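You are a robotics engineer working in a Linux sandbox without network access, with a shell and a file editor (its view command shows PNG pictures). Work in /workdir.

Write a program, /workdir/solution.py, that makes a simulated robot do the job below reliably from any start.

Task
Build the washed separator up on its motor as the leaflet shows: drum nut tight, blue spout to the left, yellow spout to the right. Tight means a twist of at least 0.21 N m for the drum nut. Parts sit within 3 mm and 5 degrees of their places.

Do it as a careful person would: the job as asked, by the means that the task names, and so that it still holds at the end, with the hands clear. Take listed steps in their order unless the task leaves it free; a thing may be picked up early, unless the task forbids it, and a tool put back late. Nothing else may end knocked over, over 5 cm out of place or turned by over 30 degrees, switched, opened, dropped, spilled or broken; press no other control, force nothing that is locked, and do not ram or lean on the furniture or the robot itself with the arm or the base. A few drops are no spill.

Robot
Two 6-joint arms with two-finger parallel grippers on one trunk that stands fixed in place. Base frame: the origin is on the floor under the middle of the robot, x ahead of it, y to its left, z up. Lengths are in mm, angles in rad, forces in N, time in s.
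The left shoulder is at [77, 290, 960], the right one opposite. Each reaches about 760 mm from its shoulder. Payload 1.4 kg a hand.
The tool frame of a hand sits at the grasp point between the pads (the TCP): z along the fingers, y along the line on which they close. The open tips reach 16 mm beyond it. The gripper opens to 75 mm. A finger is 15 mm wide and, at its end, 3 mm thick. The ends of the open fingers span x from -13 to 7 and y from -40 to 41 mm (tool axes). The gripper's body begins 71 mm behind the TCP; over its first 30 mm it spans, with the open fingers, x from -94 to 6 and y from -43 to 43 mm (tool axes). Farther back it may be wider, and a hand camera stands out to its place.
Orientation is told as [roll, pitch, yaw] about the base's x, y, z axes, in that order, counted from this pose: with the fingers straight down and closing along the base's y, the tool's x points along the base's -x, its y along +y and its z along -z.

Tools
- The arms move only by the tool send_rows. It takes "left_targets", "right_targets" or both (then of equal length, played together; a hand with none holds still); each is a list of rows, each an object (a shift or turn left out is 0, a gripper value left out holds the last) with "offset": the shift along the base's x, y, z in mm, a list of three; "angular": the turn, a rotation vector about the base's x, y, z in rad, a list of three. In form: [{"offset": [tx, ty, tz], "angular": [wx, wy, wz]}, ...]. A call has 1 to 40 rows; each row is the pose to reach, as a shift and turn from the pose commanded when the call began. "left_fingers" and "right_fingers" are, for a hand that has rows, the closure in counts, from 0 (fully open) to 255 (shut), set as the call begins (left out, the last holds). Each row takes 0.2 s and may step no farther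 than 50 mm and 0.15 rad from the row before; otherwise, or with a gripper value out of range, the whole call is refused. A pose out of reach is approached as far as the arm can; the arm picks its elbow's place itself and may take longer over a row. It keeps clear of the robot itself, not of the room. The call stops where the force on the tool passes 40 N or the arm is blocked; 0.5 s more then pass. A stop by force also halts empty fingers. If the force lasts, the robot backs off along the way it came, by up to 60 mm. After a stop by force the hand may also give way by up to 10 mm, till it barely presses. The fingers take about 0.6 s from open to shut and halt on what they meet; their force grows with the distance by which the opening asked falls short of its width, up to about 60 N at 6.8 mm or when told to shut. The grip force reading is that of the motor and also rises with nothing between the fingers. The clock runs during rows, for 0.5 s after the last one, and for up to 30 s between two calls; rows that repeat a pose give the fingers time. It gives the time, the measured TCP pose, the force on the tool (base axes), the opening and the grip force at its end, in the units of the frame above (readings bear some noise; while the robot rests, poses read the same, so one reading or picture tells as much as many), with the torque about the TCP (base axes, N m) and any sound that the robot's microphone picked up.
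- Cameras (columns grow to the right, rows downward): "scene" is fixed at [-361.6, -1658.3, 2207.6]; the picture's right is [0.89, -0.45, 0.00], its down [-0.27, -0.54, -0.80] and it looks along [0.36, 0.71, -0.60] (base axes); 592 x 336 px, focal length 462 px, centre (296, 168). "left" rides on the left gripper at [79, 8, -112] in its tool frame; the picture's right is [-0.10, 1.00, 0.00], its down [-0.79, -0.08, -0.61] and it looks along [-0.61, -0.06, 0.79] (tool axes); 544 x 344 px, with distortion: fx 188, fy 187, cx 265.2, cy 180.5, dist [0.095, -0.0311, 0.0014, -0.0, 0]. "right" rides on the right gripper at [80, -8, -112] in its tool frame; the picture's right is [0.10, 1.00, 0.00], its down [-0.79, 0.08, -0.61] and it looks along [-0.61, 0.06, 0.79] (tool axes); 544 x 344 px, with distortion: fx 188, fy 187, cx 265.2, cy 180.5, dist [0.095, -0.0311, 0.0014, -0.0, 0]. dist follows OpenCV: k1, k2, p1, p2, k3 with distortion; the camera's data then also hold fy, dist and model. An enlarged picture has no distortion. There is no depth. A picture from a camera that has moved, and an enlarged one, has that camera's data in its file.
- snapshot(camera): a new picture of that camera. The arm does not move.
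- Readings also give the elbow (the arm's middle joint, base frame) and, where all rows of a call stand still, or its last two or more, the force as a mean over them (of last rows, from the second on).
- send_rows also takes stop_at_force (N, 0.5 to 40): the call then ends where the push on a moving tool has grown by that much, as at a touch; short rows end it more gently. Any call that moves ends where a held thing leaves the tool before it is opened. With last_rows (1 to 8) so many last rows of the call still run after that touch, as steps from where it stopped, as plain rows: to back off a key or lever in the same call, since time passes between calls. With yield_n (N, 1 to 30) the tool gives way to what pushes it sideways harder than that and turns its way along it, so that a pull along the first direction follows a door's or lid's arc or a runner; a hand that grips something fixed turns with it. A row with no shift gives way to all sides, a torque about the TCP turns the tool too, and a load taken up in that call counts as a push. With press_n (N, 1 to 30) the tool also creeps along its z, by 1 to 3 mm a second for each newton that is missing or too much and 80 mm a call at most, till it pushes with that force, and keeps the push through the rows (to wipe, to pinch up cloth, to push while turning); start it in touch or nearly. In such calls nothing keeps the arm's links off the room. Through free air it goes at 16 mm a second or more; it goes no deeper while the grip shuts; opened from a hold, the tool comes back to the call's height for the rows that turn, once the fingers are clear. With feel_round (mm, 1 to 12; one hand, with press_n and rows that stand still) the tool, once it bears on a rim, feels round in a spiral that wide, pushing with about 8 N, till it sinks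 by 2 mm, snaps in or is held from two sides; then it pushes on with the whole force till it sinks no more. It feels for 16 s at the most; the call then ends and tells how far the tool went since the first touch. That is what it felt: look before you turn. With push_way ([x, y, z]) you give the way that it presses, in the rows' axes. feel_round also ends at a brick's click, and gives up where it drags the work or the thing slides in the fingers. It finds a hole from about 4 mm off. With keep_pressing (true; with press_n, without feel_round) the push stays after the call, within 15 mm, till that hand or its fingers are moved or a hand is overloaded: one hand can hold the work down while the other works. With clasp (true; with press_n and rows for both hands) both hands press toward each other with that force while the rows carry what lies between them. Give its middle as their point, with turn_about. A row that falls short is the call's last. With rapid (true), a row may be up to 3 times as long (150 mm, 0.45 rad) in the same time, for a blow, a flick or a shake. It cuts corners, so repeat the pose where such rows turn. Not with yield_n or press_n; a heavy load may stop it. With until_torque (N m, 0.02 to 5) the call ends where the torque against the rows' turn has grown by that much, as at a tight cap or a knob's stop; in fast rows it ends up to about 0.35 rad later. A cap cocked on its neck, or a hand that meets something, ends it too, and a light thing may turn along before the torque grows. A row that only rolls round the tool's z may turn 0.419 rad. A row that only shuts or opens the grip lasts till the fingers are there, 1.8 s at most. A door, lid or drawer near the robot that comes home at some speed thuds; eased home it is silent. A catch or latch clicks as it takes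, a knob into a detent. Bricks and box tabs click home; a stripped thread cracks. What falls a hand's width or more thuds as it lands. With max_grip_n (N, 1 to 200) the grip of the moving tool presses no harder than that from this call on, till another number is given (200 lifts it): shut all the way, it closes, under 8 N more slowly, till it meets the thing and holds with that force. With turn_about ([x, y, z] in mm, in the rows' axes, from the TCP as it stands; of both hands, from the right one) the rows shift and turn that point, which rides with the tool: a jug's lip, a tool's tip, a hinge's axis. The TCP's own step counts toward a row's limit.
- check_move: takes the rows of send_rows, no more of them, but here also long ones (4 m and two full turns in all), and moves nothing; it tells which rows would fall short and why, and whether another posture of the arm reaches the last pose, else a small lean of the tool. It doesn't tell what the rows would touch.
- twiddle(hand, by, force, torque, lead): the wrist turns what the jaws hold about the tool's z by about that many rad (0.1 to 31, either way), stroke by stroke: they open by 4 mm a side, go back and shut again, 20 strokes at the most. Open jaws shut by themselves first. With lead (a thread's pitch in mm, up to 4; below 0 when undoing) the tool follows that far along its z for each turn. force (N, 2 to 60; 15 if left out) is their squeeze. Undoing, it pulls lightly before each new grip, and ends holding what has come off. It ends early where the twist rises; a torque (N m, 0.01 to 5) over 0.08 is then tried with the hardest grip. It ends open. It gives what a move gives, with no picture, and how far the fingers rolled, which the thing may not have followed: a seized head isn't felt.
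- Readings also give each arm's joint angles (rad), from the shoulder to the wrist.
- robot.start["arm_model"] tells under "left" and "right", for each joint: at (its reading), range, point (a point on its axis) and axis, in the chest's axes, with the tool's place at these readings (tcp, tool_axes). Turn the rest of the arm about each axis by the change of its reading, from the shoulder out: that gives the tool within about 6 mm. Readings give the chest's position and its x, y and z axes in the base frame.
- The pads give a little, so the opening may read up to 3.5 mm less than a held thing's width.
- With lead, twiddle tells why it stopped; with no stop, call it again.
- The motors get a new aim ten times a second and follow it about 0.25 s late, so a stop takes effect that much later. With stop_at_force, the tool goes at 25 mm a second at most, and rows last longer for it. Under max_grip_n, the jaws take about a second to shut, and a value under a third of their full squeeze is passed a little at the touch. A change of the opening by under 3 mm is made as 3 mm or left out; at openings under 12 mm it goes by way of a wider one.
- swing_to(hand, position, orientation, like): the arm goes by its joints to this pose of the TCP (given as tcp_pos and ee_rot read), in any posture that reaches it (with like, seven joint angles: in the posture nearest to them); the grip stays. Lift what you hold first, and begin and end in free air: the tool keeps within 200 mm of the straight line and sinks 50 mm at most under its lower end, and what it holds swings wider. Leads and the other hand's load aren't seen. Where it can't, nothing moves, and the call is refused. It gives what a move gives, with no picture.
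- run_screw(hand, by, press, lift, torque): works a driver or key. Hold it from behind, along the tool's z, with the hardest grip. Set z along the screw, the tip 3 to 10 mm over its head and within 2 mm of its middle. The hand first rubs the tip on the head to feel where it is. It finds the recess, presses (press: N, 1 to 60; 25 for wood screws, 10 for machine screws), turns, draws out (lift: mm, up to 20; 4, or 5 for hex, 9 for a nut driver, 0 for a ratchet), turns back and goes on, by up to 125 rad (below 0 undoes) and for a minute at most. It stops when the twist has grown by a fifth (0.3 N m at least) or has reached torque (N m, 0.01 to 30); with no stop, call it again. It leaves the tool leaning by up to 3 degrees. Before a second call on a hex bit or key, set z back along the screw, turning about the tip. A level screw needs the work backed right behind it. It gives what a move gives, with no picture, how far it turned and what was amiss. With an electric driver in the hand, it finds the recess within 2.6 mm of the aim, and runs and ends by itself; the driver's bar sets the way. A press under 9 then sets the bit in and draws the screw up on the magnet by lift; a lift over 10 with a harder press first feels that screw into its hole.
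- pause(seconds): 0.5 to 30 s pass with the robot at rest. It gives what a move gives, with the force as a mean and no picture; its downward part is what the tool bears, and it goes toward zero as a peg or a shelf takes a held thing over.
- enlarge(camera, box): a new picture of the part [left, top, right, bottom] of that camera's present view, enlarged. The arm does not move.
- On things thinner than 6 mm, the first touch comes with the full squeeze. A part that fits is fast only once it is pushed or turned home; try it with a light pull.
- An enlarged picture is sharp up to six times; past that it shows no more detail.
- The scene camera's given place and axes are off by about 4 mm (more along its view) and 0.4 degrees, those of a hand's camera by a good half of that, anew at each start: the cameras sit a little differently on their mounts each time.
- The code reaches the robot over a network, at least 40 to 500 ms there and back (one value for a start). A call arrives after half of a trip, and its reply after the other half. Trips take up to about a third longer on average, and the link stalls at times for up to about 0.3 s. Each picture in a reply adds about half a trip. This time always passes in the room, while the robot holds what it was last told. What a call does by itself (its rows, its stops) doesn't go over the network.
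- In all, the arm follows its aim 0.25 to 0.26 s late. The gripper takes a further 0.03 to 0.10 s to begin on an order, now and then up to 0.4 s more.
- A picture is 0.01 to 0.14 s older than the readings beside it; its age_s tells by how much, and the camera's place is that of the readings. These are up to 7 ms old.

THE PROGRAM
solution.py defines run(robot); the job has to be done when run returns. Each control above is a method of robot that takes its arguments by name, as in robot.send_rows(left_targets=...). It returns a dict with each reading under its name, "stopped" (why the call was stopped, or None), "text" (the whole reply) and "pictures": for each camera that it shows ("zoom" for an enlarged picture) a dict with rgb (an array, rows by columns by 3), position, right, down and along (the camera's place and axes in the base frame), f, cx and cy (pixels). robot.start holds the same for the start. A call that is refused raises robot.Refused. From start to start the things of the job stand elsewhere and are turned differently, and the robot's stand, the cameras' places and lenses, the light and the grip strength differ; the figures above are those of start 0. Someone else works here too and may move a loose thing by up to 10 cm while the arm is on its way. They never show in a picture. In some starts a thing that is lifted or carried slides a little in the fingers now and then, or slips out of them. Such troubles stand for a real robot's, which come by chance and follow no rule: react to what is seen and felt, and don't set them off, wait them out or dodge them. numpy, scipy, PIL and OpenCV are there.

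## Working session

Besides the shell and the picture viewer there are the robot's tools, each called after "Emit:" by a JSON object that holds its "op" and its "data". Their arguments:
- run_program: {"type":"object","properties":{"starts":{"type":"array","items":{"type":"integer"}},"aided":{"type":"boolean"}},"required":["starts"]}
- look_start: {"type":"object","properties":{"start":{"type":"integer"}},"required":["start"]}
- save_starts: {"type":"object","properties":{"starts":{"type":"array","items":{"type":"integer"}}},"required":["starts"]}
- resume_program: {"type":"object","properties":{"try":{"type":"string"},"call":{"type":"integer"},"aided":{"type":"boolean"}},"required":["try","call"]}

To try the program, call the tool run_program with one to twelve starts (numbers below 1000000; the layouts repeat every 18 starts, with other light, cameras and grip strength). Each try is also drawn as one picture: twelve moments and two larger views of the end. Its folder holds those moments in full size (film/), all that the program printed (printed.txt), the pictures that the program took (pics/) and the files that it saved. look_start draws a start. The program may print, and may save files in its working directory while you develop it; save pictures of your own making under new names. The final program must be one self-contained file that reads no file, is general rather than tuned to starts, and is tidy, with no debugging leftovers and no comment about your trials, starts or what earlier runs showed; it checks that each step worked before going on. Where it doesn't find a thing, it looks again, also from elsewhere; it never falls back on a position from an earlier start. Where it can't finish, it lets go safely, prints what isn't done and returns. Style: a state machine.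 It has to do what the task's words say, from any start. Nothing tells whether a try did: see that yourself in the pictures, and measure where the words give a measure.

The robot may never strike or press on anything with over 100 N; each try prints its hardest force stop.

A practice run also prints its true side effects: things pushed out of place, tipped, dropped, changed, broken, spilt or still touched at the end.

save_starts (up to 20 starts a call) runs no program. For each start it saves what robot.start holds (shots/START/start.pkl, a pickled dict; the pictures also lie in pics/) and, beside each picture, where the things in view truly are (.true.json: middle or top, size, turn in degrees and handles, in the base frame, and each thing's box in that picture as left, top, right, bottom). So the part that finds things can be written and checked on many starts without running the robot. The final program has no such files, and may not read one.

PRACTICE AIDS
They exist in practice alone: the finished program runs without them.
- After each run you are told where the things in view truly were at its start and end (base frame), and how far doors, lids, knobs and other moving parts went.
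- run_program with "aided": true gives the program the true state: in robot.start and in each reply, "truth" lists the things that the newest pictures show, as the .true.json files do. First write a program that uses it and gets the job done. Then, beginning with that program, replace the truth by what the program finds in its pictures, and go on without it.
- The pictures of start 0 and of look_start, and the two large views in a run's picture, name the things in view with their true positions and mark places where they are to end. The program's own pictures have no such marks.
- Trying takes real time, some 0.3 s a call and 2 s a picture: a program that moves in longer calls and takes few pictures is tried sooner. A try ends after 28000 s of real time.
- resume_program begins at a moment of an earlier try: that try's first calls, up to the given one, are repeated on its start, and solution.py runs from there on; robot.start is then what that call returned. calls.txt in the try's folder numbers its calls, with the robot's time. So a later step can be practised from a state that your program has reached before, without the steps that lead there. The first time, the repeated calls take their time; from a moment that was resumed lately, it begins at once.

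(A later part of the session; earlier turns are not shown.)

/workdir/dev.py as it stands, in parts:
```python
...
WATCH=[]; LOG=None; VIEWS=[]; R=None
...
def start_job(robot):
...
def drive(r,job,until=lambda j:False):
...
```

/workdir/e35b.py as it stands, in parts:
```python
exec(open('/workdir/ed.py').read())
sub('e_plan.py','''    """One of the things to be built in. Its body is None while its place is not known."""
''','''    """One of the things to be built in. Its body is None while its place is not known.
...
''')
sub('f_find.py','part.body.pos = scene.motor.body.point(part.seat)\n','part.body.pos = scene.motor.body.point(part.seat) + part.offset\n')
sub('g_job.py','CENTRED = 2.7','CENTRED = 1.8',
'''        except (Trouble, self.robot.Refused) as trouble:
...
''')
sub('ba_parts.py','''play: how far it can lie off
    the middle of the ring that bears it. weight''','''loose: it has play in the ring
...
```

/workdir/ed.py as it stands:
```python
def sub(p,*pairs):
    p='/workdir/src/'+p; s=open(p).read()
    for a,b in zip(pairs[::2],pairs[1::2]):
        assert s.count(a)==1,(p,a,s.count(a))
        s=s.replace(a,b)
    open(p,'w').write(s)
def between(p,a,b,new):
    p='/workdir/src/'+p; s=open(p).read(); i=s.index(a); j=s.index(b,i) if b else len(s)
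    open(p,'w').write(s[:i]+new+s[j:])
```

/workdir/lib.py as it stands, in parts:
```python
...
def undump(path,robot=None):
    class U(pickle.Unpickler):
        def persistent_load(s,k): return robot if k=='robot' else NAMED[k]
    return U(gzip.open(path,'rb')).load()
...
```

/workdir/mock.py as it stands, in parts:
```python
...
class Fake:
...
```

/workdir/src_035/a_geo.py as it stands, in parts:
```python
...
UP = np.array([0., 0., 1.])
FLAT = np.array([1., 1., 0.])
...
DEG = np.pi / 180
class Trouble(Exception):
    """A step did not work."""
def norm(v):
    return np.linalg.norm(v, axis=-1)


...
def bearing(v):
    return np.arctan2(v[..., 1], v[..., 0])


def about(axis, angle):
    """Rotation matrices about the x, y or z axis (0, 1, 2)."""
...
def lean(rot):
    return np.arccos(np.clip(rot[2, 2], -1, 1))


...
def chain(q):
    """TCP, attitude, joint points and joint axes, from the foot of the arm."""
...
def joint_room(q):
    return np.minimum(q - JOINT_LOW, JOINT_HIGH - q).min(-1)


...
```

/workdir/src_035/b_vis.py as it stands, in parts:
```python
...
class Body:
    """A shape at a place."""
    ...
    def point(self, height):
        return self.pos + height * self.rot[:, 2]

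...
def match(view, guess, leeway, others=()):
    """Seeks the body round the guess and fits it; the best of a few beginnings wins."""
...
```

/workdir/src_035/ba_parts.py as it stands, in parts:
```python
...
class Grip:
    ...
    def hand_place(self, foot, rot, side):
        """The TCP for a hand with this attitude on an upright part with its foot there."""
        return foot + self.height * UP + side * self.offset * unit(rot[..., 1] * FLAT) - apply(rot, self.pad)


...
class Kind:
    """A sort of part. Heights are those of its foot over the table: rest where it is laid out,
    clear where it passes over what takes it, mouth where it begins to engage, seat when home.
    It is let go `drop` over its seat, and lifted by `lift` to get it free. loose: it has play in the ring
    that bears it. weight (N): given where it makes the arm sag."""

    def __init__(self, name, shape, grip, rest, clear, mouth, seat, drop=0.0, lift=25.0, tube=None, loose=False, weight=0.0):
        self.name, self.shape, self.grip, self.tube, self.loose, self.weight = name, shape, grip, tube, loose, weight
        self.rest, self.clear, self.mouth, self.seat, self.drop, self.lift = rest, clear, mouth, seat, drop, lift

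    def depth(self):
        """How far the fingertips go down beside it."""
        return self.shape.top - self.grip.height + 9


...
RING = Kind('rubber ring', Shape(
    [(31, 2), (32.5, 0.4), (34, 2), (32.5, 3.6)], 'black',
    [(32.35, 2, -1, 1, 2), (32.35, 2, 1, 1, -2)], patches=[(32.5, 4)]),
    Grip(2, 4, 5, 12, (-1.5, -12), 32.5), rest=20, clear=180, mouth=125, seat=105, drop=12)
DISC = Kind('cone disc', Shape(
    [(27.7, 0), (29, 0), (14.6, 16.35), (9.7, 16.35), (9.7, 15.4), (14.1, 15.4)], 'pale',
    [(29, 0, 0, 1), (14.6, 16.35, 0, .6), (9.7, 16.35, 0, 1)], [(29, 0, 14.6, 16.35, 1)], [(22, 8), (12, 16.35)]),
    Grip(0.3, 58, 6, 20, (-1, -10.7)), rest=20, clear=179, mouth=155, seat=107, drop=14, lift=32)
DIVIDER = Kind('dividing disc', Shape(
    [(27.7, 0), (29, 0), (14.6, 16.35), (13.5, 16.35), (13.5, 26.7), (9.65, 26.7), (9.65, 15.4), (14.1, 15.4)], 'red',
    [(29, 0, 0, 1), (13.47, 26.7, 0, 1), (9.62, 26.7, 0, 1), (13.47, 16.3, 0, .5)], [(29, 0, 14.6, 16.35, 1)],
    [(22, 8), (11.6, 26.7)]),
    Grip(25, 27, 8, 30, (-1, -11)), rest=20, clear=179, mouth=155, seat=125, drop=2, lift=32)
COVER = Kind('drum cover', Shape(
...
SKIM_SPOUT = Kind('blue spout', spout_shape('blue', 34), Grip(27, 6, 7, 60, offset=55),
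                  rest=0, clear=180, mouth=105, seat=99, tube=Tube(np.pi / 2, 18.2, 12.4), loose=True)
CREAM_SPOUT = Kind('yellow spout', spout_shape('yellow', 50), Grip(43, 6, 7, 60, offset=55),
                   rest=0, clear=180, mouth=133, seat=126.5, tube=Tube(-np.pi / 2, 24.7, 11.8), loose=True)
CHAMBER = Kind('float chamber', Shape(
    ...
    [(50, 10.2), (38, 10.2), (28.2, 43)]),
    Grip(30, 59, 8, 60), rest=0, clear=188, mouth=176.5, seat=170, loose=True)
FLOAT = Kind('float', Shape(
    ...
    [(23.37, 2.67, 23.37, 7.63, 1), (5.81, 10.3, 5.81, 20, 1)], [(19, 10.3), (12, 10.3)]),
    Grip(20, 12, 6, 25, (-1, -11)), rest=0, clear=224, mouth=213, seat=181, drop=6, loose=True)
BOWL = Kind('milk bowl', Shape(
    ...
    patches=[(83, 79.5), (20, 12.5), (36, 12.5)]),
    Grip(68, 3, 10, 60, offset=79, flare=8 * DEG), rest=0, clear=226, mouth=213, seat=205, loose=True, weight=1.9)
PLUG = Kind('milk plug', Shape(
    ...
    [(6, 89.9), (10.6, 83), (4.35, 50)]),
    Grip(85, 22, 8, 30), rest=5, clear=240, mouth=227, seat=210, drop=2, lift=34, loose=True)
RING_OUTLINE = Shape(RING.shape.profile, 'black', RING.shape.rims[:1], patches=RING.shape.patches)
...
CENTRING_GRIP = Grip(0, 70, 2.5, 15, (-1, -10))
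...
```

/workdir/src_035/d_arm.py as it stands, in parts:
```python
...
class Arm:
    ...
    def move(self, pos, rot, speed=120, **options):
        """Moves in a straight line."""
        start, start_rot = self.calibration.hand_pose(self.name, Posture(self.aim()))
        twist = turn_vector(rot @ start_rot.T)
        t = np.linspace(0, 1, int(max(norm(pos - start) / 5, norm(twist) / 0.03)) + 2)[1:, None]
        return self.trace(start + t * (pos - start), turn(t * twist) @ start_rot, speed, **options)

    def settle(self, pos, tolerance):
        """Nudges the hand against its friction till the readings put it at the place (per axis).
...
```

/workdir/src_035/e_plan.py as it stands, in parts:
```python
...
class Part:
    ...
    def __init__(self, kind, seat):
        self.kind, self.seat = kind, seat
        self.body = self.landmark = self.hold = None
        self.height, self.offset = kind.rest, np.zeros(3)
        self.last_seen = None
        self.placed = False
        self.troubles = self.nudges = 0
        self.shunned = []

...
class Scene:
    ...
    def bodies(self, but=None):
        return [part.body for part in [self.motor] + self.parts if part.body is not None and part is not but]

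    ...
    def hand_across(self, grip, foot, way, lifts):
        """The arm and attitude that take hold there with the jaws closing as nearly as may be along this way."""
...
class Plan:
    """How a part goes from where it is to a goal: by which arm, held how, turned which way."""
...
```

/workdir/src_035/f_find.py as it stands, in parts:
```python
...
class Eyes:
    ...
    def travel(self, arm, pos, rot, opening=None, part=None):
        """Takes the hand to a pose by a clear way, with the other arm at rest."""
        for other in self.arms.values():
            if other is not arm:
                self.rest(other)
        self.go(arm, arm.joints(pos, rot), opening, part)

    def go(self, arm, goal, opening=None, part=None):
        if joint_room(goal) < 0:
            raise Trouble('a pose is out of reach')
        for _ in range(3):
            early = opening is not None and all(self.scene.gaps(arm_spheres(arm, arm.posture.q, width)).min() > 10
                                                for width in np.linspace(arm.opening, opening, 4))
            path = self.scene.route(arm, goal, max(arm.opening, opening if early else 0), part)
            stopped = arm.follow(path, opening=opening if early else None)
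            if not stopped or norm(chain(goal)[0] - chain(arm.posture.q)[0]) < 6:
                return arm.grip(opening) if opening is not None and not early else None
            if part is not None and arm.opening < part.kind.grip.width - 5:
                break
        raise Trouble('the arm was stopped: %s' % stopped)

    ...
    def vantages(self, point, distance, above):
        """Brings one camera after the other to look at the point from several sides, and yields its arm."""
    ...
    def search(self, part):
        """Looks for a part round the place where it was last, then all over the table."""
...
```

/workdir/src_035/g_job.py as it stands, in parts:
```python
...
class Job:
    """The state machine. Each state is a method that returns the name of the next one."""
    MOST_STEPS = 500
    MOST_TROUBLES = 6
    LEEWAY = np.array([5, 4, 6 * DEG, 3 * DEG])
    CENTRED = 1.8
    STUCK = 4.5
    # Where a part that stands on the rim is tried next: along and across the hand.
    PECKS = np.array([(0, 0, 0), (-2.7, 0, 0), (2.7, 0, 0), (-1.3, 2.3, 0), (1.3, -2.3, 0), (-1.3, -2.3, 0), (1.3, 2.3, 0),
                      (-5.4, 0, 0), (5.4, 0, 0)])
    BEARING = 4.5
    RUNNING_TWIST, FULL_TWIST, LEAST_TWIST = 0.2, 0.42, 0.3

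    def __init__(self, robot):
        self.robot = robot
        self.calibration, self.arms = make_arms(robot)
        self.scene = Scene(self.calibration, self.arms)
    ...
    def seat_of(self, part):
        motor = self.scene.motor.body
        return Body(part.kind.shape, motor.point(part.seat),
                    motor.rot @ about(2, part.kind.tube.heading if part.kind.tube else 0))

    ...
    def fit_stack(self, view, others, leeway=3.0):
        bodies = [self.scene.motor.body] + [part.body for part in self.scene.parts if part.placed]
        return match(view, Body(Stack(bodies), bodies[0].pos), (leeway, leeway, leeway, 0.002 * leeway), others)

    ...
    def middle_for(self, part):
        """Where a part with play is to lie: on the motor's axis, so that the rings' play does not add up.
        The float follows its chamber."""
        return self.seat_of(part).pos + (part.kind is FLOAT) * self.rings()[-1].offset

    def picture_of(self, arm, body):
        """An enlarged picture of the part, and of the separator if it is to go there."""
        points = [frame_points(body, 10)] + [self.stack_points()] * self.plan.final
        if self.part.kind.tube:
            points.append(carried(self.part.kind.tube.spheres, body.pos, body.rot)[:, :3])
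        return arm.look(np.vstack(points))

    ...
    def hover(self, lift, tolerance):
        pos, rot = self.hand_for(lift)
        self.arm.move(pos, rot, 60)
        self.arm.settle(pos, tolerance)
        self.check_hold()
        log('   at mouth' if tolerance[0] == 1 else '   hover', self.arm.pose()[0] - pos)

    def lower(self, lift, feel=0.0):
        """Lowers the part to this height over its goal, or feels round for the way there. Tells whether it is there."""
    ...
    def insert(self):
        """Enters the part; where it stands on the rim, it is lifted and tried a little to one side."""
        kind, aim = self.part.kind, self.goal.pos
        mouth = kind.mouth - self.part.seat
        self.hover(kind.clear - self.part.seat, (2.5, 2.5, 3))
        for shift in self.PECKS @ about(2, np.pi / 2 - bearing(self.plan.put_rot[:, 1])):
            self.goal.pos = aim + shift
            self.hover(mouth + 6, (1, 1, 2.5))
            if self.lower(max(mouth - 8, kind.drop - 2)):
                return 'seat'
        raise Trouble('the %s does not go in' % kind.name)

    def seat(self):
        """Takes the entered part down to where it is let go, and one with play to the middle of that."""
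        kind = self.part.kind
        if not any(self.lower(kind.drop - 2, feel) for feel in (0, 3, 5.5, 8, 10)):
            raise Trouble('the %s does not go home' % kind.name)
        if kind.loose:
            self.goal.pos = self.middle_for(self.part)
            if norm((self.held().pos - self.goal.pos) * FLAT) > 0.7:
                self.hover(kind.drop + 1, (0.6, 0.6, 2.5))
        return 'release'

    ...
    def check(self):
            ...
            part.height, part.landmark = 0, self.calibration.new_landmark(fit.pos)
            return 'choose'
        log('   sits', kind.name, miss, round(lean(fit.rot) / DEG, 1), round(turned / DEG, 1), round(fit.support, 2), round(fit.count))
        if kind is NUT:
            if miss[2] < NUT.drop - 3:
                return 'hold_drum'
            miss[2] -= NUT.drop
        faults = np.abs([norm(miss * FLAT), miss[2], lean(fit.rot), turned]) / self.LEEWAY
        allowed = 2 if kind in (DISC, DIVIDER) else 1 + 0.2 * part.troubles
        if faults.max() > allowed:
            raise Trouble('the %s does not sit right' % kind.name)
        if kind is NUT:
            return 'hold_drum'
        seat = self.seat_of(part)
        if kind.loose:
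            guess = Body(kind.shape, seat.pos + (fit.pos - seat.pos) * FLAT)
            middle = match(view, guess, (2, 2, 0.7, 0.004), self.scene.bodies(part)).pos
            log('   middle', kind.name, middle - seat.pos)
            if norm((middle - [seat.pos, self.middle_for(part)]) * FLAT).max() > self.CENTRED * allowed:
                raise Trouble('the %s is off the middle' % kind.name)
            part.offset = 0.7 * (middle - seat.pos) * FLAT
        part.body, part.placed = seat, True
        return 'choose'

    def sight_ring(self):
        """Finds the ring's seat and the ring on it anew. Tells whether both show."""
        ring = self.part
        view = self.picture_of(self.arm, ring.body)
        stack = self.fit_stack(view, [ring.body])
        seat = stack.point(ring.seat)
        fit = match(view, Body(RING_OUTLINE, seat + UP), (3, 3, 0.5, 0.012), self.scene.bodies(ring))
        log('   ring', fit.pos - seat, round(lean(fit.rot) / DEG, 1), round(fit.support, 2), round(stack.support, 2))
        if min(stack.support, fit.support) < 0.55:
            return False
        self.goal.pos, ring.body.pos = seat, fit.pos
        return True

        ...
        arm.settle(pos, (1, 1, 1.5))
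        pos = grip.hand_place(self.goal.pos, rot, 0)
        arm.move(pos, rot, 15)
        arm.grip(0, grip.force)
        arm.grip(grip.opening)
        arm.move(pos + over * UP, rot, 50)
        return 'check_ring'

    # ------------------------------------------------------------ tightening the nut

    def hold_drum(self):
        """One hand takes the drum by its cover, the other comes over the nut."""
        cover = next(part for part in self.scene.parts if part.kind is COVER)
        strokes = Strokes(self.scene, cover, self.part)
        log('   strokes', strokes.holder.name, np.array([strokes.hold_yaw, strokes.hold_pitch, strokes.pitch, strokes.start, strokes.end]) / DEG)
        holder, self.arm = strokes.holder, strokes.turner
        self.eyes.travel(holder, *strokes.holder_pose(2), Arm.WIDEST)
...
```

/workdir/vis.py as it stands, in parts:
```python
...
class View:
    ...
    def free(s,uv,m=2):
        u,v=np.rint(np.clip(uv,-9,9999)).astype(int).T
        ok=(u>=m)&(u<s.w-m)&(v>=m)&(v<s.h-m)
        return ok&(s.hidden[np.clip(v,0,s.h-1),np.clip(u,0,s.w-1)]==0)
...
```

```bash
cd /workdir; cat > pk2.py <<'E'
import glob,re,numpy as np,collections
rows=collections.defaultdict(list)
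vec=lambda s:np.array([float(x) for x in re.findall(r'-?\d+\.?\d*(?:e-?\d+)?',s)])
for f in sorted(glob.glob('runs/03[34]_*/log.txt')):
    n=0; plan=None; ax=None; hov=None;pe=0
    for l in open(f):
        m=re.search(r'\] plan (cone disc|dividing disc|drum cover|drum nut) (\w+) \S+ \((.*?)\) \((.*?)\) \S+ ?(VIA)?',l)
        if m: plan=None if m.group(5) else (m.group(1),m.group(2),*vec(m.group(4))); ax=hov=None
        elif '] plan ' in l: plan=None
        if not plan: continue
        if '   axis' in l: ax=vec(l.split('axis')[1])
        if '   held' in l: held=vec(l.split('[')[2].split(']')[0])
        if 'inserted' in l: pe+=1
        m=re.search(r'\] == (insert|seat) .* believed \[(.*?)\] true \[(.*?)\]',l)
        if m:
            d=vec(m.group(2))[:2]-vec(m.group(3))[:2]; y=np.radians(plan[2]); u=np.array([np.cos(y),np.sin(y)]); v=np.array([-u[1],u[0]])
            if m.group(1)=='insert': hov=d; pe=0
            else:
                n+=plan[0]=='cone disc'
                rows[plan[0],plan[1],plan[3]>=36,n if plan[0]=='cone disc' else 0].append([plan[3],ax[:2]@u,hov@u,d@u,ax[:2]@v,hov@v,d@v,pe>1,(ax[:2]-hov)@u])
for k in sorted(rows):
    a=np.array(rows[k],float); print(k,len(a),'pitch %.0f'%a[:,0].mean(),'radial: axis %.1f hover %.1f entered %.1f'%tuple(a[:,1:4].mean(0)),'| across %.1f %.1f %.1f'%tuple(a[:,4:7].mean(0)),'| fail %.2f'%a[:,7].mean(),'aim err %.1f sd %.1f'%(a[:,8].mean(),a[:,8].std()))
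E
python3 pk2.py
```

```text
('cone disc', 'left', np.False_, 1) 5 pitch 27 radial: axis 0.3 hover 0.5 entered 0.6 | across 0.1 0.9 1.0 | fail 0.00 aim err -0.2 sd 1.3
('cone disc', 'left', np.False_, 2) 8 pitch 26 radial: axis 0.3 hover 0.4 entered 1.0 | across 0.2 0.6 -0.2 | fail 0.00 aim err -0.1 sd 1.3
('cone disc', 'left', np.False_, 3) 5 pitch 20 radial: axis -0.0 hover -0.1 entered 0.2 | across -0.5 -0.3 -0.1 | fail 0.00 aim err 0.0 sd 0.6
('cone disc', 'left', np.False_, 4) 8 pitch 22 radial: axis 0.5 hover 0.5 entered 0.5 | across 0.1 0.7 0.6 | fail 0.00 aim err -0.0 sd 1.3
('cone disc', 'left', np.False_, 5) 7 pitch 23 radial: axis 0.1 hover -0.4 entered 0.1 | across -0.5 -0.5 -0.3 | fail 0.00 aim err 0.6 sd 1.0
('cone disc', 'left', np.False_, 6) 4 pitch 30 radial: axis 0.3 hover 0.5 entered 0.7 | across 0.5 1.4 0.8 | fail 0.00 aim err -0.2 sd 0.8
('cone disc', 'left', np.True_, 1) 10 pitch 42 radial: axis 0.8 hover 0.6 entered 1.2 | across -0.2 0.5 0.1 | fail 0.20 aim err 0.2 sd 1.6
('cone disc', 'left', np.True_, 2) 6 pitch 40 radial: axis 0.2 hover -0.4 entered 0.0 | across -0.1 0.3 0.0 | fail 0.17 aim err 0.6 sd 1.0
('cone disc', 'left', np.True_, 3) 5 pitch 44 radial: axis 0.8 hover 0.1 entered 0.8 | across 0.1 0.5 -0.1 | fail 0.40 aim err 0.7 sd 1.8
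('cone disc', 'left', np.True_, 4) 4 pitch 41 radial: axis 0.1 hover -1.4 entered -0.3 | across -0.3 -0.7 -1.0 | fail 0.00 aim err 1.6 sd 0.5
('cone disc', 'left', np.True_, 5) 3 pitch 41 radial: axis 0.9 hover -0.3 entered 0.3 | across 0.2 1.0 0.5 | fail 0.00 aim err 1.2 sd 0.6
('cone disc', 'left', np.True_, 6) 9 pitch 40 radial: axis 0.9 hover 0.6 entered 1.1 | across 0.1 0.4 0.1 | fail 0.00 aim err 0.3 sd 1.8
('cone disc', 'right', np.False_, 1) 2 pitch 20 radial: axis 0.6 hover -0.3 entered 0.2 | across -0.9 -1.0 -0.5 | fail 0.00 aim err 0.8 sd 0.5
('cone disc', 'right', np.False_, 2) 2 pitch 24 radial: axis 0.5 hover -0.3 entered -0.8 | across -0.3 -0.1 -0.3 | fail 0.00 aim err 0.8 sd 0.2
('cone disc', 'right', np.False_, 3) 2 pitch 20 radial: axis 0.8 hover -0.2 entered -0.2 | across -0.4 -0.1 -0.6 | fail 0.00 aim err 0.9 sd 0.1
('cone disc', 'right', np.False_, 4) 2 pitch 24 radial: axis 0.5 hover -0.3 entered -0.7 | across -0.0 0.0 -0.8 | fail 0.00 aim err 0.8 sd 0.1
('cone disc', 'right', np.False_, 5) 2 pitch 20 radial: axis 0.4 hover -0.8 entered -0.6 | across -1.2 -1.0 -0.7 | fail 0.50 aim err 1.2 sd 0.6
('cone disc', 'right', np.False_, 6) 2 pitch 20 radial: axis 0.2 hover -0.8 entered -0.6 | across -0.8 -0.2 -0.9 | fail 0.00 aim err 1.0 sd 0.1
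('cone disc', 'right', np.True_, 1) 7 pitch 45 radial: axis 1.0 hover 3.4 entered 2.4 | across -1.0 -0.8 -0.4 | fail 0.14 aim err -2.3 sd 1.5
('cone disc', 'right', np.True_, 2) 7 pitch 46 radial: axis 1.0 hover 2.8 entered 1.7 | across -1.1 -0.7 -0.4 | fail 0.14 aim err -1.7 sd 1.2
('cone disc', 'right', np.True_, 3) 9 pitch 44 radial: axis 1.1 hover 2.8 entered 1.8 | across -0.8 -0.7 -0.5 | fail 0.56 aim err -1.7 sd 0.9
('cone disc', 'right', np.True_, 4) 7 pitch 44 radial: axis 1.1 hover 2.3 entered 1.3 | across -1.1 -0.6 -0.5 | fail 0.14 aim err -1.1 sd 1.0
('cone disc', 'right', np.True_, 5) 9 pitch 46 radial: axis 1.0 hover 3.1 entered 2.3 | across -1.1 -0.9 -0.4 | fail 0.33 aim err -2.2 sd 2.7
('cone disc', 'right', np.True_, 6) 5 pitch 44 radial: axis 1.4 hover 3.0 entered 1.9 | across -1.2 -1.0 -0.6 | fail 0.20 aim err -1.6 sd 1.2
('cone disc', 'right', np.True_, 7) 1 pitch 44 radial: axis 0.7 hover 1.9 entered 0.6 | across -2.7 -0.9 -0.4 | fail 0.00 aim err -1.3 sd 0.0
('dividing disc', 'left', np.False_, 0) 2 pitch 26 radial: axis 0.1 hover -1.8 entered -0.8 | across -0.3 0.1 -0.1 | fail 0.00 aim err 1.9 sd 0.5
('dividing disc', 'left', np.True_, 0) 1 pitch 44 radial: axis 1.1 hover 0.3 entered 0.6 | across 0.4 0.4 -0.8 | fail 0.00 aim err 0.8 sd 0.0
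('dividing disc', 'right', np.False_, 0) 2 pitch 28 radial: axis 0.8 hover -0.5 entered -1.0 | across -0.2 -0.1 -0.5 | fail 0.50 aim err 1.3 sd 0.6
('dividing disc', 'right', np.True_, 0) 17 pitch 49 radial: axis 1.1 hover 0.2 entered -0.7 | across -0.1 0.1 -0.3 | fail 0.71 aim err 1.0 sd 1.5
('drum cover', 'left', np.False_, 0) 18 pitch 26 radial: axis 0.4 hover -0.1 entered 0.2 | across 0.1 0.4 0.3 | fail 0.00 aim err 0.5 sd 0.9
('drum cover', 'right', np.False_, 0) 2 pitch 26 radial: axis 0.4 hover -0.6 entered -0.7 | across -0.4 -0.9 -0.6 | fail 0.00 aim err 1.0 sd 0.1
('drum cover', 'right', np.True_, 0) 1 pitch 52 radial: axis 1.8 hover 0.5 entered -0.8 | across -2.1 -2.8 -1.6 | fail 0.00 aim err 1.3 sd 0.0
('drum nut', 'left', np.False_, 0) 2 pitch 24 radial: axis 0.6 hover -0.6 entered -0.3 | across -0.0 0.7 0.9 | fail 0.00 aim err 1.2 sd 0.2
```

```bash
cd /workdir; cat > fd.py <<'E'
exec(open('/workdir/mock.py').read().split("if __name__")[0])
for d in sorted(glob.glob('runs/034_*'))+['runs/033_start23','runs/033_start27','runs/033_start28','runs/033_start31','runs/033_start32']:
    fs=sorted(glob.glob(f'{d}/s/*_approach_float.pkl'))
    if not fs: continue
    r=Fake(); j=undump(fs[0],r); r.job=j
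    out=[]
    for drop in (6,3,2,1):
        j.part.kind.drop=drop
        try:
            pl=Plan(j.scene,j.part,j.seat_of(j.part)); out.append((drop,pl.arm.name,round(lean(pl.put_rot)/DEG),round(pl.cost,1),pl.final))
        except Trouble as t: out.append((drop,str(t)))
    print(d,out)
E
python3 fd.py; grep -h -E "middle float|sits float" runs/03[34]_*/log.txt | cut -c1-120 | head -40; sed -n '/def joint_room/,/^$/p' src/a_geo.py
```

```text
runs/034_start36 [(6, 'right', 48, np.float64(3.9), True), (3, 'right', 48, np.float64(3.9), True), (2, 'right', 48, np.float64(3.9), True), (1, 'right', 48, np.float64(4.1), True)]
runs/034_start37 [(6, 'left', 32, np.float64(1.3), True), (3, 'left', 32, np.float64(1.3), True), (2, 'left', 32, np.float64(1.3), True), (1, 'left', 32, np.float64(1.3), True)]
runs/034_start38 [(6, 'right', 48, np.float64(2.8), True), (3, 'right', 48, np.float64(3.2), True), (2, 'right', 48, np.float64(3.6), True), (1, 'right', 48, np.float64(4.2), True)]
runs/034_start39 [(6, 'right', 48, np.float64(3.5), True), (3, 'right', 48, np.float64(3.5), True), (2, 'right', 48, np.float64(3.9), True), (1, 'right', 48, np.float64(4.4), True)]
runs/034_start40 [(6, 'right', 24, np.float64(1.0), True), (3, 'right', 24, np.float64(1.0), True), (2, 'right', 24, np.float64(1.0), True), (1, 'right', 24, np.float64(1.0), True)]
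runs/034_start44 [(6, 'left', 48, np.float64(2.5), True), (3, 'left', 48, np.float64(3.2), True), (2, 'left', 48, np.float64(3.6), True), (1, 'left', 48, np.float64(4.1), True)]
runs/034_start46 [(6, 'left', 20, np.float64(0.9), True), (3, 'left', 20, np.float64(0.9), True), (2, 'left', 20, np.float64(0.9), True), (1, 'left', 20, np.float64(0.9), True)]
runs/034_start47 [(6, 'right', 48, np.float64(3.4), True), (3, 'right', 48, np.float64(3.4), True), (2, 'right', 48, np.float64(3.7), True), (1, 'right', 48, np.float64(4.2), True)]
runs/034_start48 [(6, 'right', 48, np.float64(3.2), True), (3, 'right', 48, np.float64(3.2), True), (2, 'right', 48, np.float64(3.4), True), (1, 'right', 48, np.float64(3.9), True)]
runs/034_start51 [(6, 'left', 28, np.float64(1.2), True), (3, 'left', 28, np.float64(1.2), True), (2, 'left', 28, np.float64(1.2), True), (1, 'left', 28, np.float64(1.2), True)]
runs/034_start52 [(6, 'left', 28, np.float64(1.2), True), (3, 'left', 28, np.float64(1.2), True), (2, 'left', 28, np.float64(1.2), True), (1, 'left', 28, np.float64(1.2), True)]
runs/034_start53 [(6, 'right', 48, np.float64(2.9), True), (3, 'right', 48, np.float64(3.3), True), (2, 'right', 48, np.float64(3.7), True), (1, 'right', 48, np.float64(4.2), True)]
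runs/033_start23 [(6, 'left', 16, np.float64(0.7), True), (3, 'left', 16, np.float64(0.7), True), (2, 'left', 16, np.float64(0.7), True), (1, 'left', 16, np.float64(0.7), True)]
runs/033_start27 [(6, 'right', 32, np.float64(1.3), True), (3, 'right', 32, np.float64(1.3), True), (2, 'right', 32, np.float64(1.3), True), (1, 'right', 32, np.float64(1.3), True)]
runs/033_start28 [(6, 'left', 20, np.float64(0.9), True), (3, 'left', 20, np.float64(0.9), True), (2, 'left', 20, np.float64(0.9), True), (1, 'left', 20, np.float64(0.9), True)]
runs/033_start31 [(6, 'left', 32, np.float64(1.3), True), (3, 'left', 32, np.float64(1.3), True), (2, 'left', 32, np.float64(1.3), True), (1, 'left', 32, np.float64(1.3), True)]
runs/033_start32 [(6, 'left', 24, np.float64(1.1), True), (3, 'left', 24, np.float64(1.1), True), (2, 'left', 24, np.float64(1.1), True), (1, 'left', 24, np.float64(1.1), True)]
[521 985s]    sits float chamber [ 0.03 -0.26  1.09] 0.0 0.0 0.83 384
[542 1020s]    sits float [-0.4   1.41 -0.8 ] 0.5 0.0 0.86 82
[523 958s]    sits float chamber [ 0.72 -0.86  0.64] 0.1 0.0 0.78 381
[544 992s]    sits float [-0.72  0.36 -1.32] 0.6 0.0 0.78 72
[532 929s]    sits float chamber [ 1.94  0.47 -0.37] 0.2 0.0 0.59 417
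[560 972s]    sits float [-0.16  0.92 -1.06] 0.5 0.0 0.74 69
[528 864s]    sits float chamber [0.37 0.8  1.21] 0.1 0.0 0.86 377
[545 890s]    sits float [-0.29  0.96 -0.41] 0.8 0.0 0.84 84
[551 887s]    sits float chamber [0.36 0.19 0.51] 0.1 0.0 0.91 381
[572 917s]    sits float [-0.43  0.58 -1.4 ] 0.2 0.0 0.84 62
[549 860s]    sits float chamber [-0.15  0.26  0.41] 0.1 0.0 0.83 377
[566 885s]    sits float [ 2.61  1.78 -1.54] 0.4 0.0 0.86 80
[586 910s]    sits float [-0.84  0.03 -0.41] 0.8 0.0 0.87 75
[599 941s]    sits float chamber [1.52 0.17 0.34] 0.1 0.0 0.91 384
[623 975s]    sits float [ 0.61  0.51 -1.28] 0.1 0.0 0.88 112
[581 914s]    sits float chamber [ 0.51 -0.01  0.38] 0.0 0.0 0.91 375
[602 953s]    sits float [ 0.12 -1.42 -1.04] 0.1 0.0 0.85 112
[601 1046s]    sits float chamber [0.11 0.32 0.81] 0.1 0.0 0.82 375
[628 1085s]    sits float [ 1.66  0.04 -1.19] 0.4 0.0 0.84 70
[605 961s]    sits float chamber [-0.02 -0.77  1.16] 0.1 0.0 0.88 380
[632 1004s]    sits float [ 0.97 -0.13 -0.9 ] 0.2 0.0 0.81 112
[588 967s]    sits float chamber [ 0.7  -0.12  1.05] 0.0 0.0 0.85 375
[611 1010s]    sits float [ 0.39 -0.01 -1.06] 0.2 0.0 0.78 112
[573 1116s]    sits float chamber [0.04 0.89 1.95] 0.1 0.0 0.76 376
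[597 1160s]    sits float [ 0.66  1.95 -1.5 ] 1.2 0.0 0.77 81
[565 998s]    sits float chamber [ 0.41 -0.34  0.68] 0.1 0.0 0.87 377
[590 1038s]    sits float [-2.   -0.47 -1.  ] 0.2 0.0 0.84 110
[482 799s]    sits float chamber [2.02 0.49 1.11] 0.1 0.0 0.84 374
[503 829s]    sits float [ 0.    0.81 -1.13] 0.2 0.0 0.81 81
[534 827s]    sits float chamber [ 1.28 -0.72 -0.1 ] 0.0 0.0 0.73 390
[566 873s]    sits float [-0.13  0.33 -0.96] 0.3 0.0 0.8 112
[596 994s]    sits float chamber [ 0.43 -0.43  0.66] 0.1 0.0 0.86 389
[633 1050s]    sits float [-0.51  0.16 -1.1 ] 0.4 0.0 0.89 112
[637 986s]    sits float chamber [1.19 0.02 0.83] 0.1 0.0 0.74 372
[660 1016s]    sits float [-0.3  -0.21 -0.39] 0.5 0.0 0.79 77
[594 1050s]    sits float chamber [1.43 0.13 0.41] 0.1 0.0 0.81 378
[618 1087s]    sits float [-0.18  0.3  -1.89] 0.3 0.0 0.82 78
[499 787s]    sits float chamber [-0.39 -0.06  1.77] 0.1 0.0 0.74 378
[527 829s]    sits float [ 1.29  1.4  -1.57] 0.7 0.0 0.83 118
def joint_room(q):
    return np.minimum(q - JOINT_LOW, JOINT_HIGH - q).min(-1)
```

```bash
cd /workdir; cat > e36.py <<'E'
exec(open('/workdir/ed.py').read())
sub('ba_parts.py',
'''    It is let go `drop` over its seat, and lifted by `lift` to get it free. loose: it has play in the ring
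    that bears it. weight (N): given where it makes the arm sag."""

    def __init__(self, name, shape, grip, rest, clear, mouth, seat, drop=0.0, lift=25.0, tube=None, loose=False, weight=0.0):
        self.name, self.shape, self.grip, self.tube, self.loose, self.weight = name, shape, grip, tube, loose, weight
        self.rest, self.clear, self.mouth, self.seat, self.drop, self.lift = rest, clear, mouth, seat, drop, lift
''',
'''    It is let go `drop` over its seat, and lifted by `lift` to get it free. loose: where it has play in
    what bears it, how far it may lie off the middle. weight (N): given where it makes the arm sag.
    short: how far short of the shaft a leaning hand aims it (per rad), since a touch pushes that hand outward."""

    def __init__(self, name, shape, grip, rest, clear, mouth, seat, drop=0.0, lift=25.0, tube=None, loose=0.0,
                 weight=0.0, short=0.0):
        self.name, self.shape, self.grip, self.tube, self.loose, self.weight = name, shape, grip, tube, loose, weight
        self.rest, self.clear, self.mouth, self.seat, self.drop, self.lift = rest, clear, mouth, seat, drop, lift
        self.short = short
''',
"seat=105, drop=12)","seat=105, drop=12, loose=1.9)",
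"seat=107, drop=14, lift=32)","seat=107, drop=14, lift=32, short=0.6)",
"seat=125, drop=2, lift=32)","seat=125, drop=2, lift=32, short=2.3)",
"18.2, 12.4), loose=True)","18.2, 12.4), loose=1.8)",
"24.7, 11.8), loose=True)","24.7, 11.8), loose=1.8)",
"seat=170, loose=True)","seat=170, loose=1.8)",
"drop=6, loose=True)","drop=3, loose=2.1)",
"seat=205, loose=True,","seat=205, loose=1.8,",
"lift=34, loose=True)","lift=34, loose=2.1)")
sub('e_plan.py',"self.troubles = self.nudges = 0","self.troubles = self.corrections = 0")
sub('f_find.py',"if joint_room(goal) < 0:","if joint_room(goal) < -0.02:")
sub('g_job.py',
"MOST_TROUBLES = 6","MOST_TROUBLES = 8",
"    CENTRED = 1.8\n","",
"    STUCK = 4.5\n","    STUCK = 4.5\n    SQUEEZE_REACH = 4.5\n",
'''        kind, aim = self.part.kind, self.goal.pos
        mouth = kind.mouth - self.part.seat
        self.hover(kind.clear - self.part.seat, (2.5, 2.5, 3))
        for shift in self.PECKS @ about(2, np.pi / 2 - bearing(self.plan.put_rot[:, 1])):
            self.goal.pos = aim + shift
            self.hover(mouth + 6, (1, 1, 2.5))
            if self.lower(max(mouth - 8, kind.drop - 2)):
                return 'seat'
''',
'''        kind, aim, rot = self.part.kind, self.goal.pos, self.plan.put_rot
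        mouth = kind.mouth - self.part.seat
        self.hover(kind.clear - self.part.seat, (2.5, 2.5, 3))
        for shift in (self.PECKS - [kind.short * lean(rot), 0, 0]) @ about(2, np.pi / 2 - bearing(rot[:, 1])):
            self.goal.pos = aim + shift
            self.hover(mouth + 6, (1, 1, 2.5))
            if self.lower(max(mouth - 8, kind.drop - 2)):
                return 'seat'
        self.goal.pos = aim
''',
'''            self.goal.pos = self.middle_for(self.part)
            if norm''','''            self.goal.pos = self.goal.pos if kind is RING else self.middle_for(self.part)
            if norm''',
'''        allowed = 2 if kind in (DISC, DIVIDER) else 1 + 0.2 * part.troubles
        if faults.max() > allowed:
            raise''','''        allowed = 2 if kind in (DISC, DIVIDER) else 1 + 0.15 * part.corrections
        part.corrections += 1
        if faults.max() > allowed:
            raise''',
"self.CENTRED * allowed","kind.loose * allowed",
"        if kind.loose:\n            guess","        if kind.loose and kind is not RING:\n            guess")
between('g_job.py','    def sight_ring(self):','    # ------------------------------------------------------------ tightening','''    def sight_drum(self):
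        """Finds the ring's seat anew. Returns the picture, or None if the seat does not show in it."""
        view = self.picture_of(self.arm, self.part.body)
        stack = self.fit_stack(view, [self.part.body])
        if stack.support < 0.55:
            return None
        self.goal.pos = stack.point(self.part.seat)
        return view

    def check_ring(self):
        """The ring does not find its seat by itself: it may lie on the lip, off the middle."""
        ring = self.part
        for self.arm in itertools.chain([self.arm], self.eyes.vantages(ring.body.pos, 200, 0.4)):
            view = self.sight_drum()
            if view:
                fit = match(view, Body(RING_OUTLINE, self.goal.pos + UP), (3, 3, 0.5, 0.012), self.scene.bodies(ring))
                log('   ring', fit.pos - self.goal.pos, round(lean(fit.rot) / DEG, 1), round(fit.support, 2), round(fit.colour, 2))
                if fit.support > 0.78 and fit.colour > 0.7:
                    break
        else:
            return 'check'
        ring.body.pos = fit.pos
        off = norm((fit.pos - self.goal.pos) * FLAT)
        if off > self.SQUEEZE_REACH:
            raise Trouble('the rubber ring lies beside its seat')
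        if off > RING.loose + 0.2 * ring.corrections and ring.corrections < 5:
            return 'centre_ring'
        ring.body, ring.placed = self.seat_of(ring), True
        return 'choose'

    def centre_ring(self):
        """Comes down round the ring and shuts the jaws lightly on the drum base, which pushes the ring to the middle."""
        ring, grip = self.part, CENTRING_GRIP
        ring.corrections += 1
        over, off = RING.clear + Plan.HOVER - ring.seat, ring.body.pos - self.goal.pos
        arm, rot = self.scene.hand_across(grip, self.goal.pos, off, (0, 20, over))
        log('plan squeeze', arm.name, round(bearing(rot[:, 1]) / DEG), round(lean(rot) / DEG), round(bearing(off) / DEG))
        self.arm = arm
        self.eyes.travel(arm, grip.hand_place(ring.body.pos + over * UP, rot, 0), rot, grip.opening)
        for lift in (30, 18):
            self.sight_drum()
            pos = grip.hand_place(self.goal.pos + 0.7 * off + lift * UP, rot, 0)
            arm.move(pos, rot, 60)
        arm.settle(pos, (0.8, 0.8, 2))
        arm.move(pos - 9 * UP, rot, 25)
        pos = grip.hand_place(self.goal.pos, rot, 0)
        arm.move(pos, rot, 15)
        arm.grip(0, grip.force)
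        arm.grip(grip.opening)
        arm.move(pos + over * UP, rot, 50)
        return 'check_ring'

''')
E
cat ed.py; python3 e36.py && grep -n "nudges\|CENTRED" src/*.py; python3 build.py /tmp/s.py; cat runs/036_start109/*.py 2>/dev/null | head -20; ls runs/036_start109; cat lib.py | head -30
```

```text
def sub(p,*pairs):
    p='/workdir/src/'+p; s=open(p).read()
    for a,b in zip(pairs[::2],pairs[1::2]):
        assert s.count(a)==1,(p,a,s.count(a))
        s=s.replace(a,b)
    open(p,'w').write(s)
def between(p,a,b,new):
    p='/workdir/src/'+p; s=open(p).read(); i=s.index(a); j=s.index(b,i) if b else len(s)
    open(p,'w').write(s[:i]+new+s[j:])
2260 lines; longest 126
exec(open('/workdir/dev.py').read())
WATCH+=['rubber ring','drum base']
def run(robot):
    r,job=start_job(robot)
    drive(r,job,lambda j: j.part.kind is DISC or j.part.nudges>=2 and j.state=='centre_ring')
calls.txt
film
film.png
log.txt
pics
printed.txt
s
solution.py
v
import os; os.environ['OMP_NUM_THREADS']='1'; os.environ['OPENBLAS_NUM_THREADS']='1'
import glob,pickle,sys,time,types
sol=types.ModuleType('sol'); sys.modules['sol']=sol
for _f in sorted(glob.glob(globals().get('SRC','/workdir/src')+'/[a-y]*.py')): exec(compile(open(_f).read(),_f,'exec'),sol.__dict__)
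globals().update({k:v for k,v in sol.__dict__.items() if not k.startswith('__')})
cv2.setNumThreads(1)
np.set_printoptions(precision=2,suppress=True,linewidth=200)
def draw(view,bodies,sc=1,others=(),label=''):
    im=(255*(view.rgb[:,:,::-1]/255.)**0.75).astype(np.uint8)
    e=cv2.morphologyEx(view.hidden,cv2.MORPH_GRADIENT,np.ones((2,2),np.uint8))>0; im[e]=(255,120,0)
    if sc!=1: im=cv2.resize(im,None,fx=sc,fy=sc,interpolation=cv2.INTER_CUBIC)
    for k,b in enumerate(bodies):
        rows=visible_edges(view,b,[o for o in list(bodies)+list(others) if o is not b],7)
        for u,v in (view.project(b.pos+rows[:,:3]@b.rot.T)+.5)*sc-.5:
            if abs(u)<3000 and abs(v)<3000: cv2.circle(im,(int(u*16),int(v*16)),12,[(0,255,0),(255,0,255),(0,255,255)][k%3],-1,cv2.LINE_AA,4)
    cv2.putText(im,label,(3,im.shape[0]-6),0,.45,(0,255,255),1)
    return im
def tile(ims,cols,out='/workdir/v/a.png',sc=1):
    H=max(i.shape[0] for i in ims);W=max(i.shape[1] for i in ims);M=np.zeros(((len(ims)+cols-1)//cols*H,cols*W,3),np.uint8)
    for k,i in enumerate(ims): M[k//cols*H:k//cols*H+i.shape[0],k%cols*W:k%cols*W+i.shape[1]]=i
    cv2.imwrite(out,M if sc==1 else cv2.resize(M,None,fx=sc,fy=sc,interpolation=cv2.INTER_AREA))
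NAMED={k:v for k,v in sol.__dict__.items() if isinstance(v,(Kind,Shape))}
NAMED.update({k+'.shape':v.shape for k,v in list(NAMED.items()) if isinstance(v,Kind)}); NAMED['PEDESTAL']=Scene.PEDESTAL
IDS={id(v):k for k,v in NAMED.items()}
def _vstate(self): return {k:v for k,v in self.__dict__.items() if k not in('image','maps')}
def _vset(self,d): self.__dict__.update(d); self.maps={}; self.image=cv2.GaussianBlur(self.rgb.astype(np.float32),(0,0),0.7)
View.__getstate__=_vstate; View.__setstate__=_vset
import gzip
def dump(obj,path,robot=None):
    class P(pickle.Pickler):
```

```bash
cd /workdir; cat > e36b.py <<'E'
exec(open('/workdir/ed.py').read())
sub('g_job.py','''            self.sight_drum()
            pos''','''            if not self.sight_drum():
                raise Trouble('the drum base does not look as it should')
            pos''')
E
python3 e36b.py; cat > solution.py <<'E'
exec(open('/workdir/dev.py').read())
WATCH+=['rubber ring','drum base']
def run(robot):
    r,job=start_job(robot)
    drive(r,job,lambda j: j.part.kind is DISC or j.part.corrections>=3 and j.state=='centre_ring')
E
```

```text
(no output)
```

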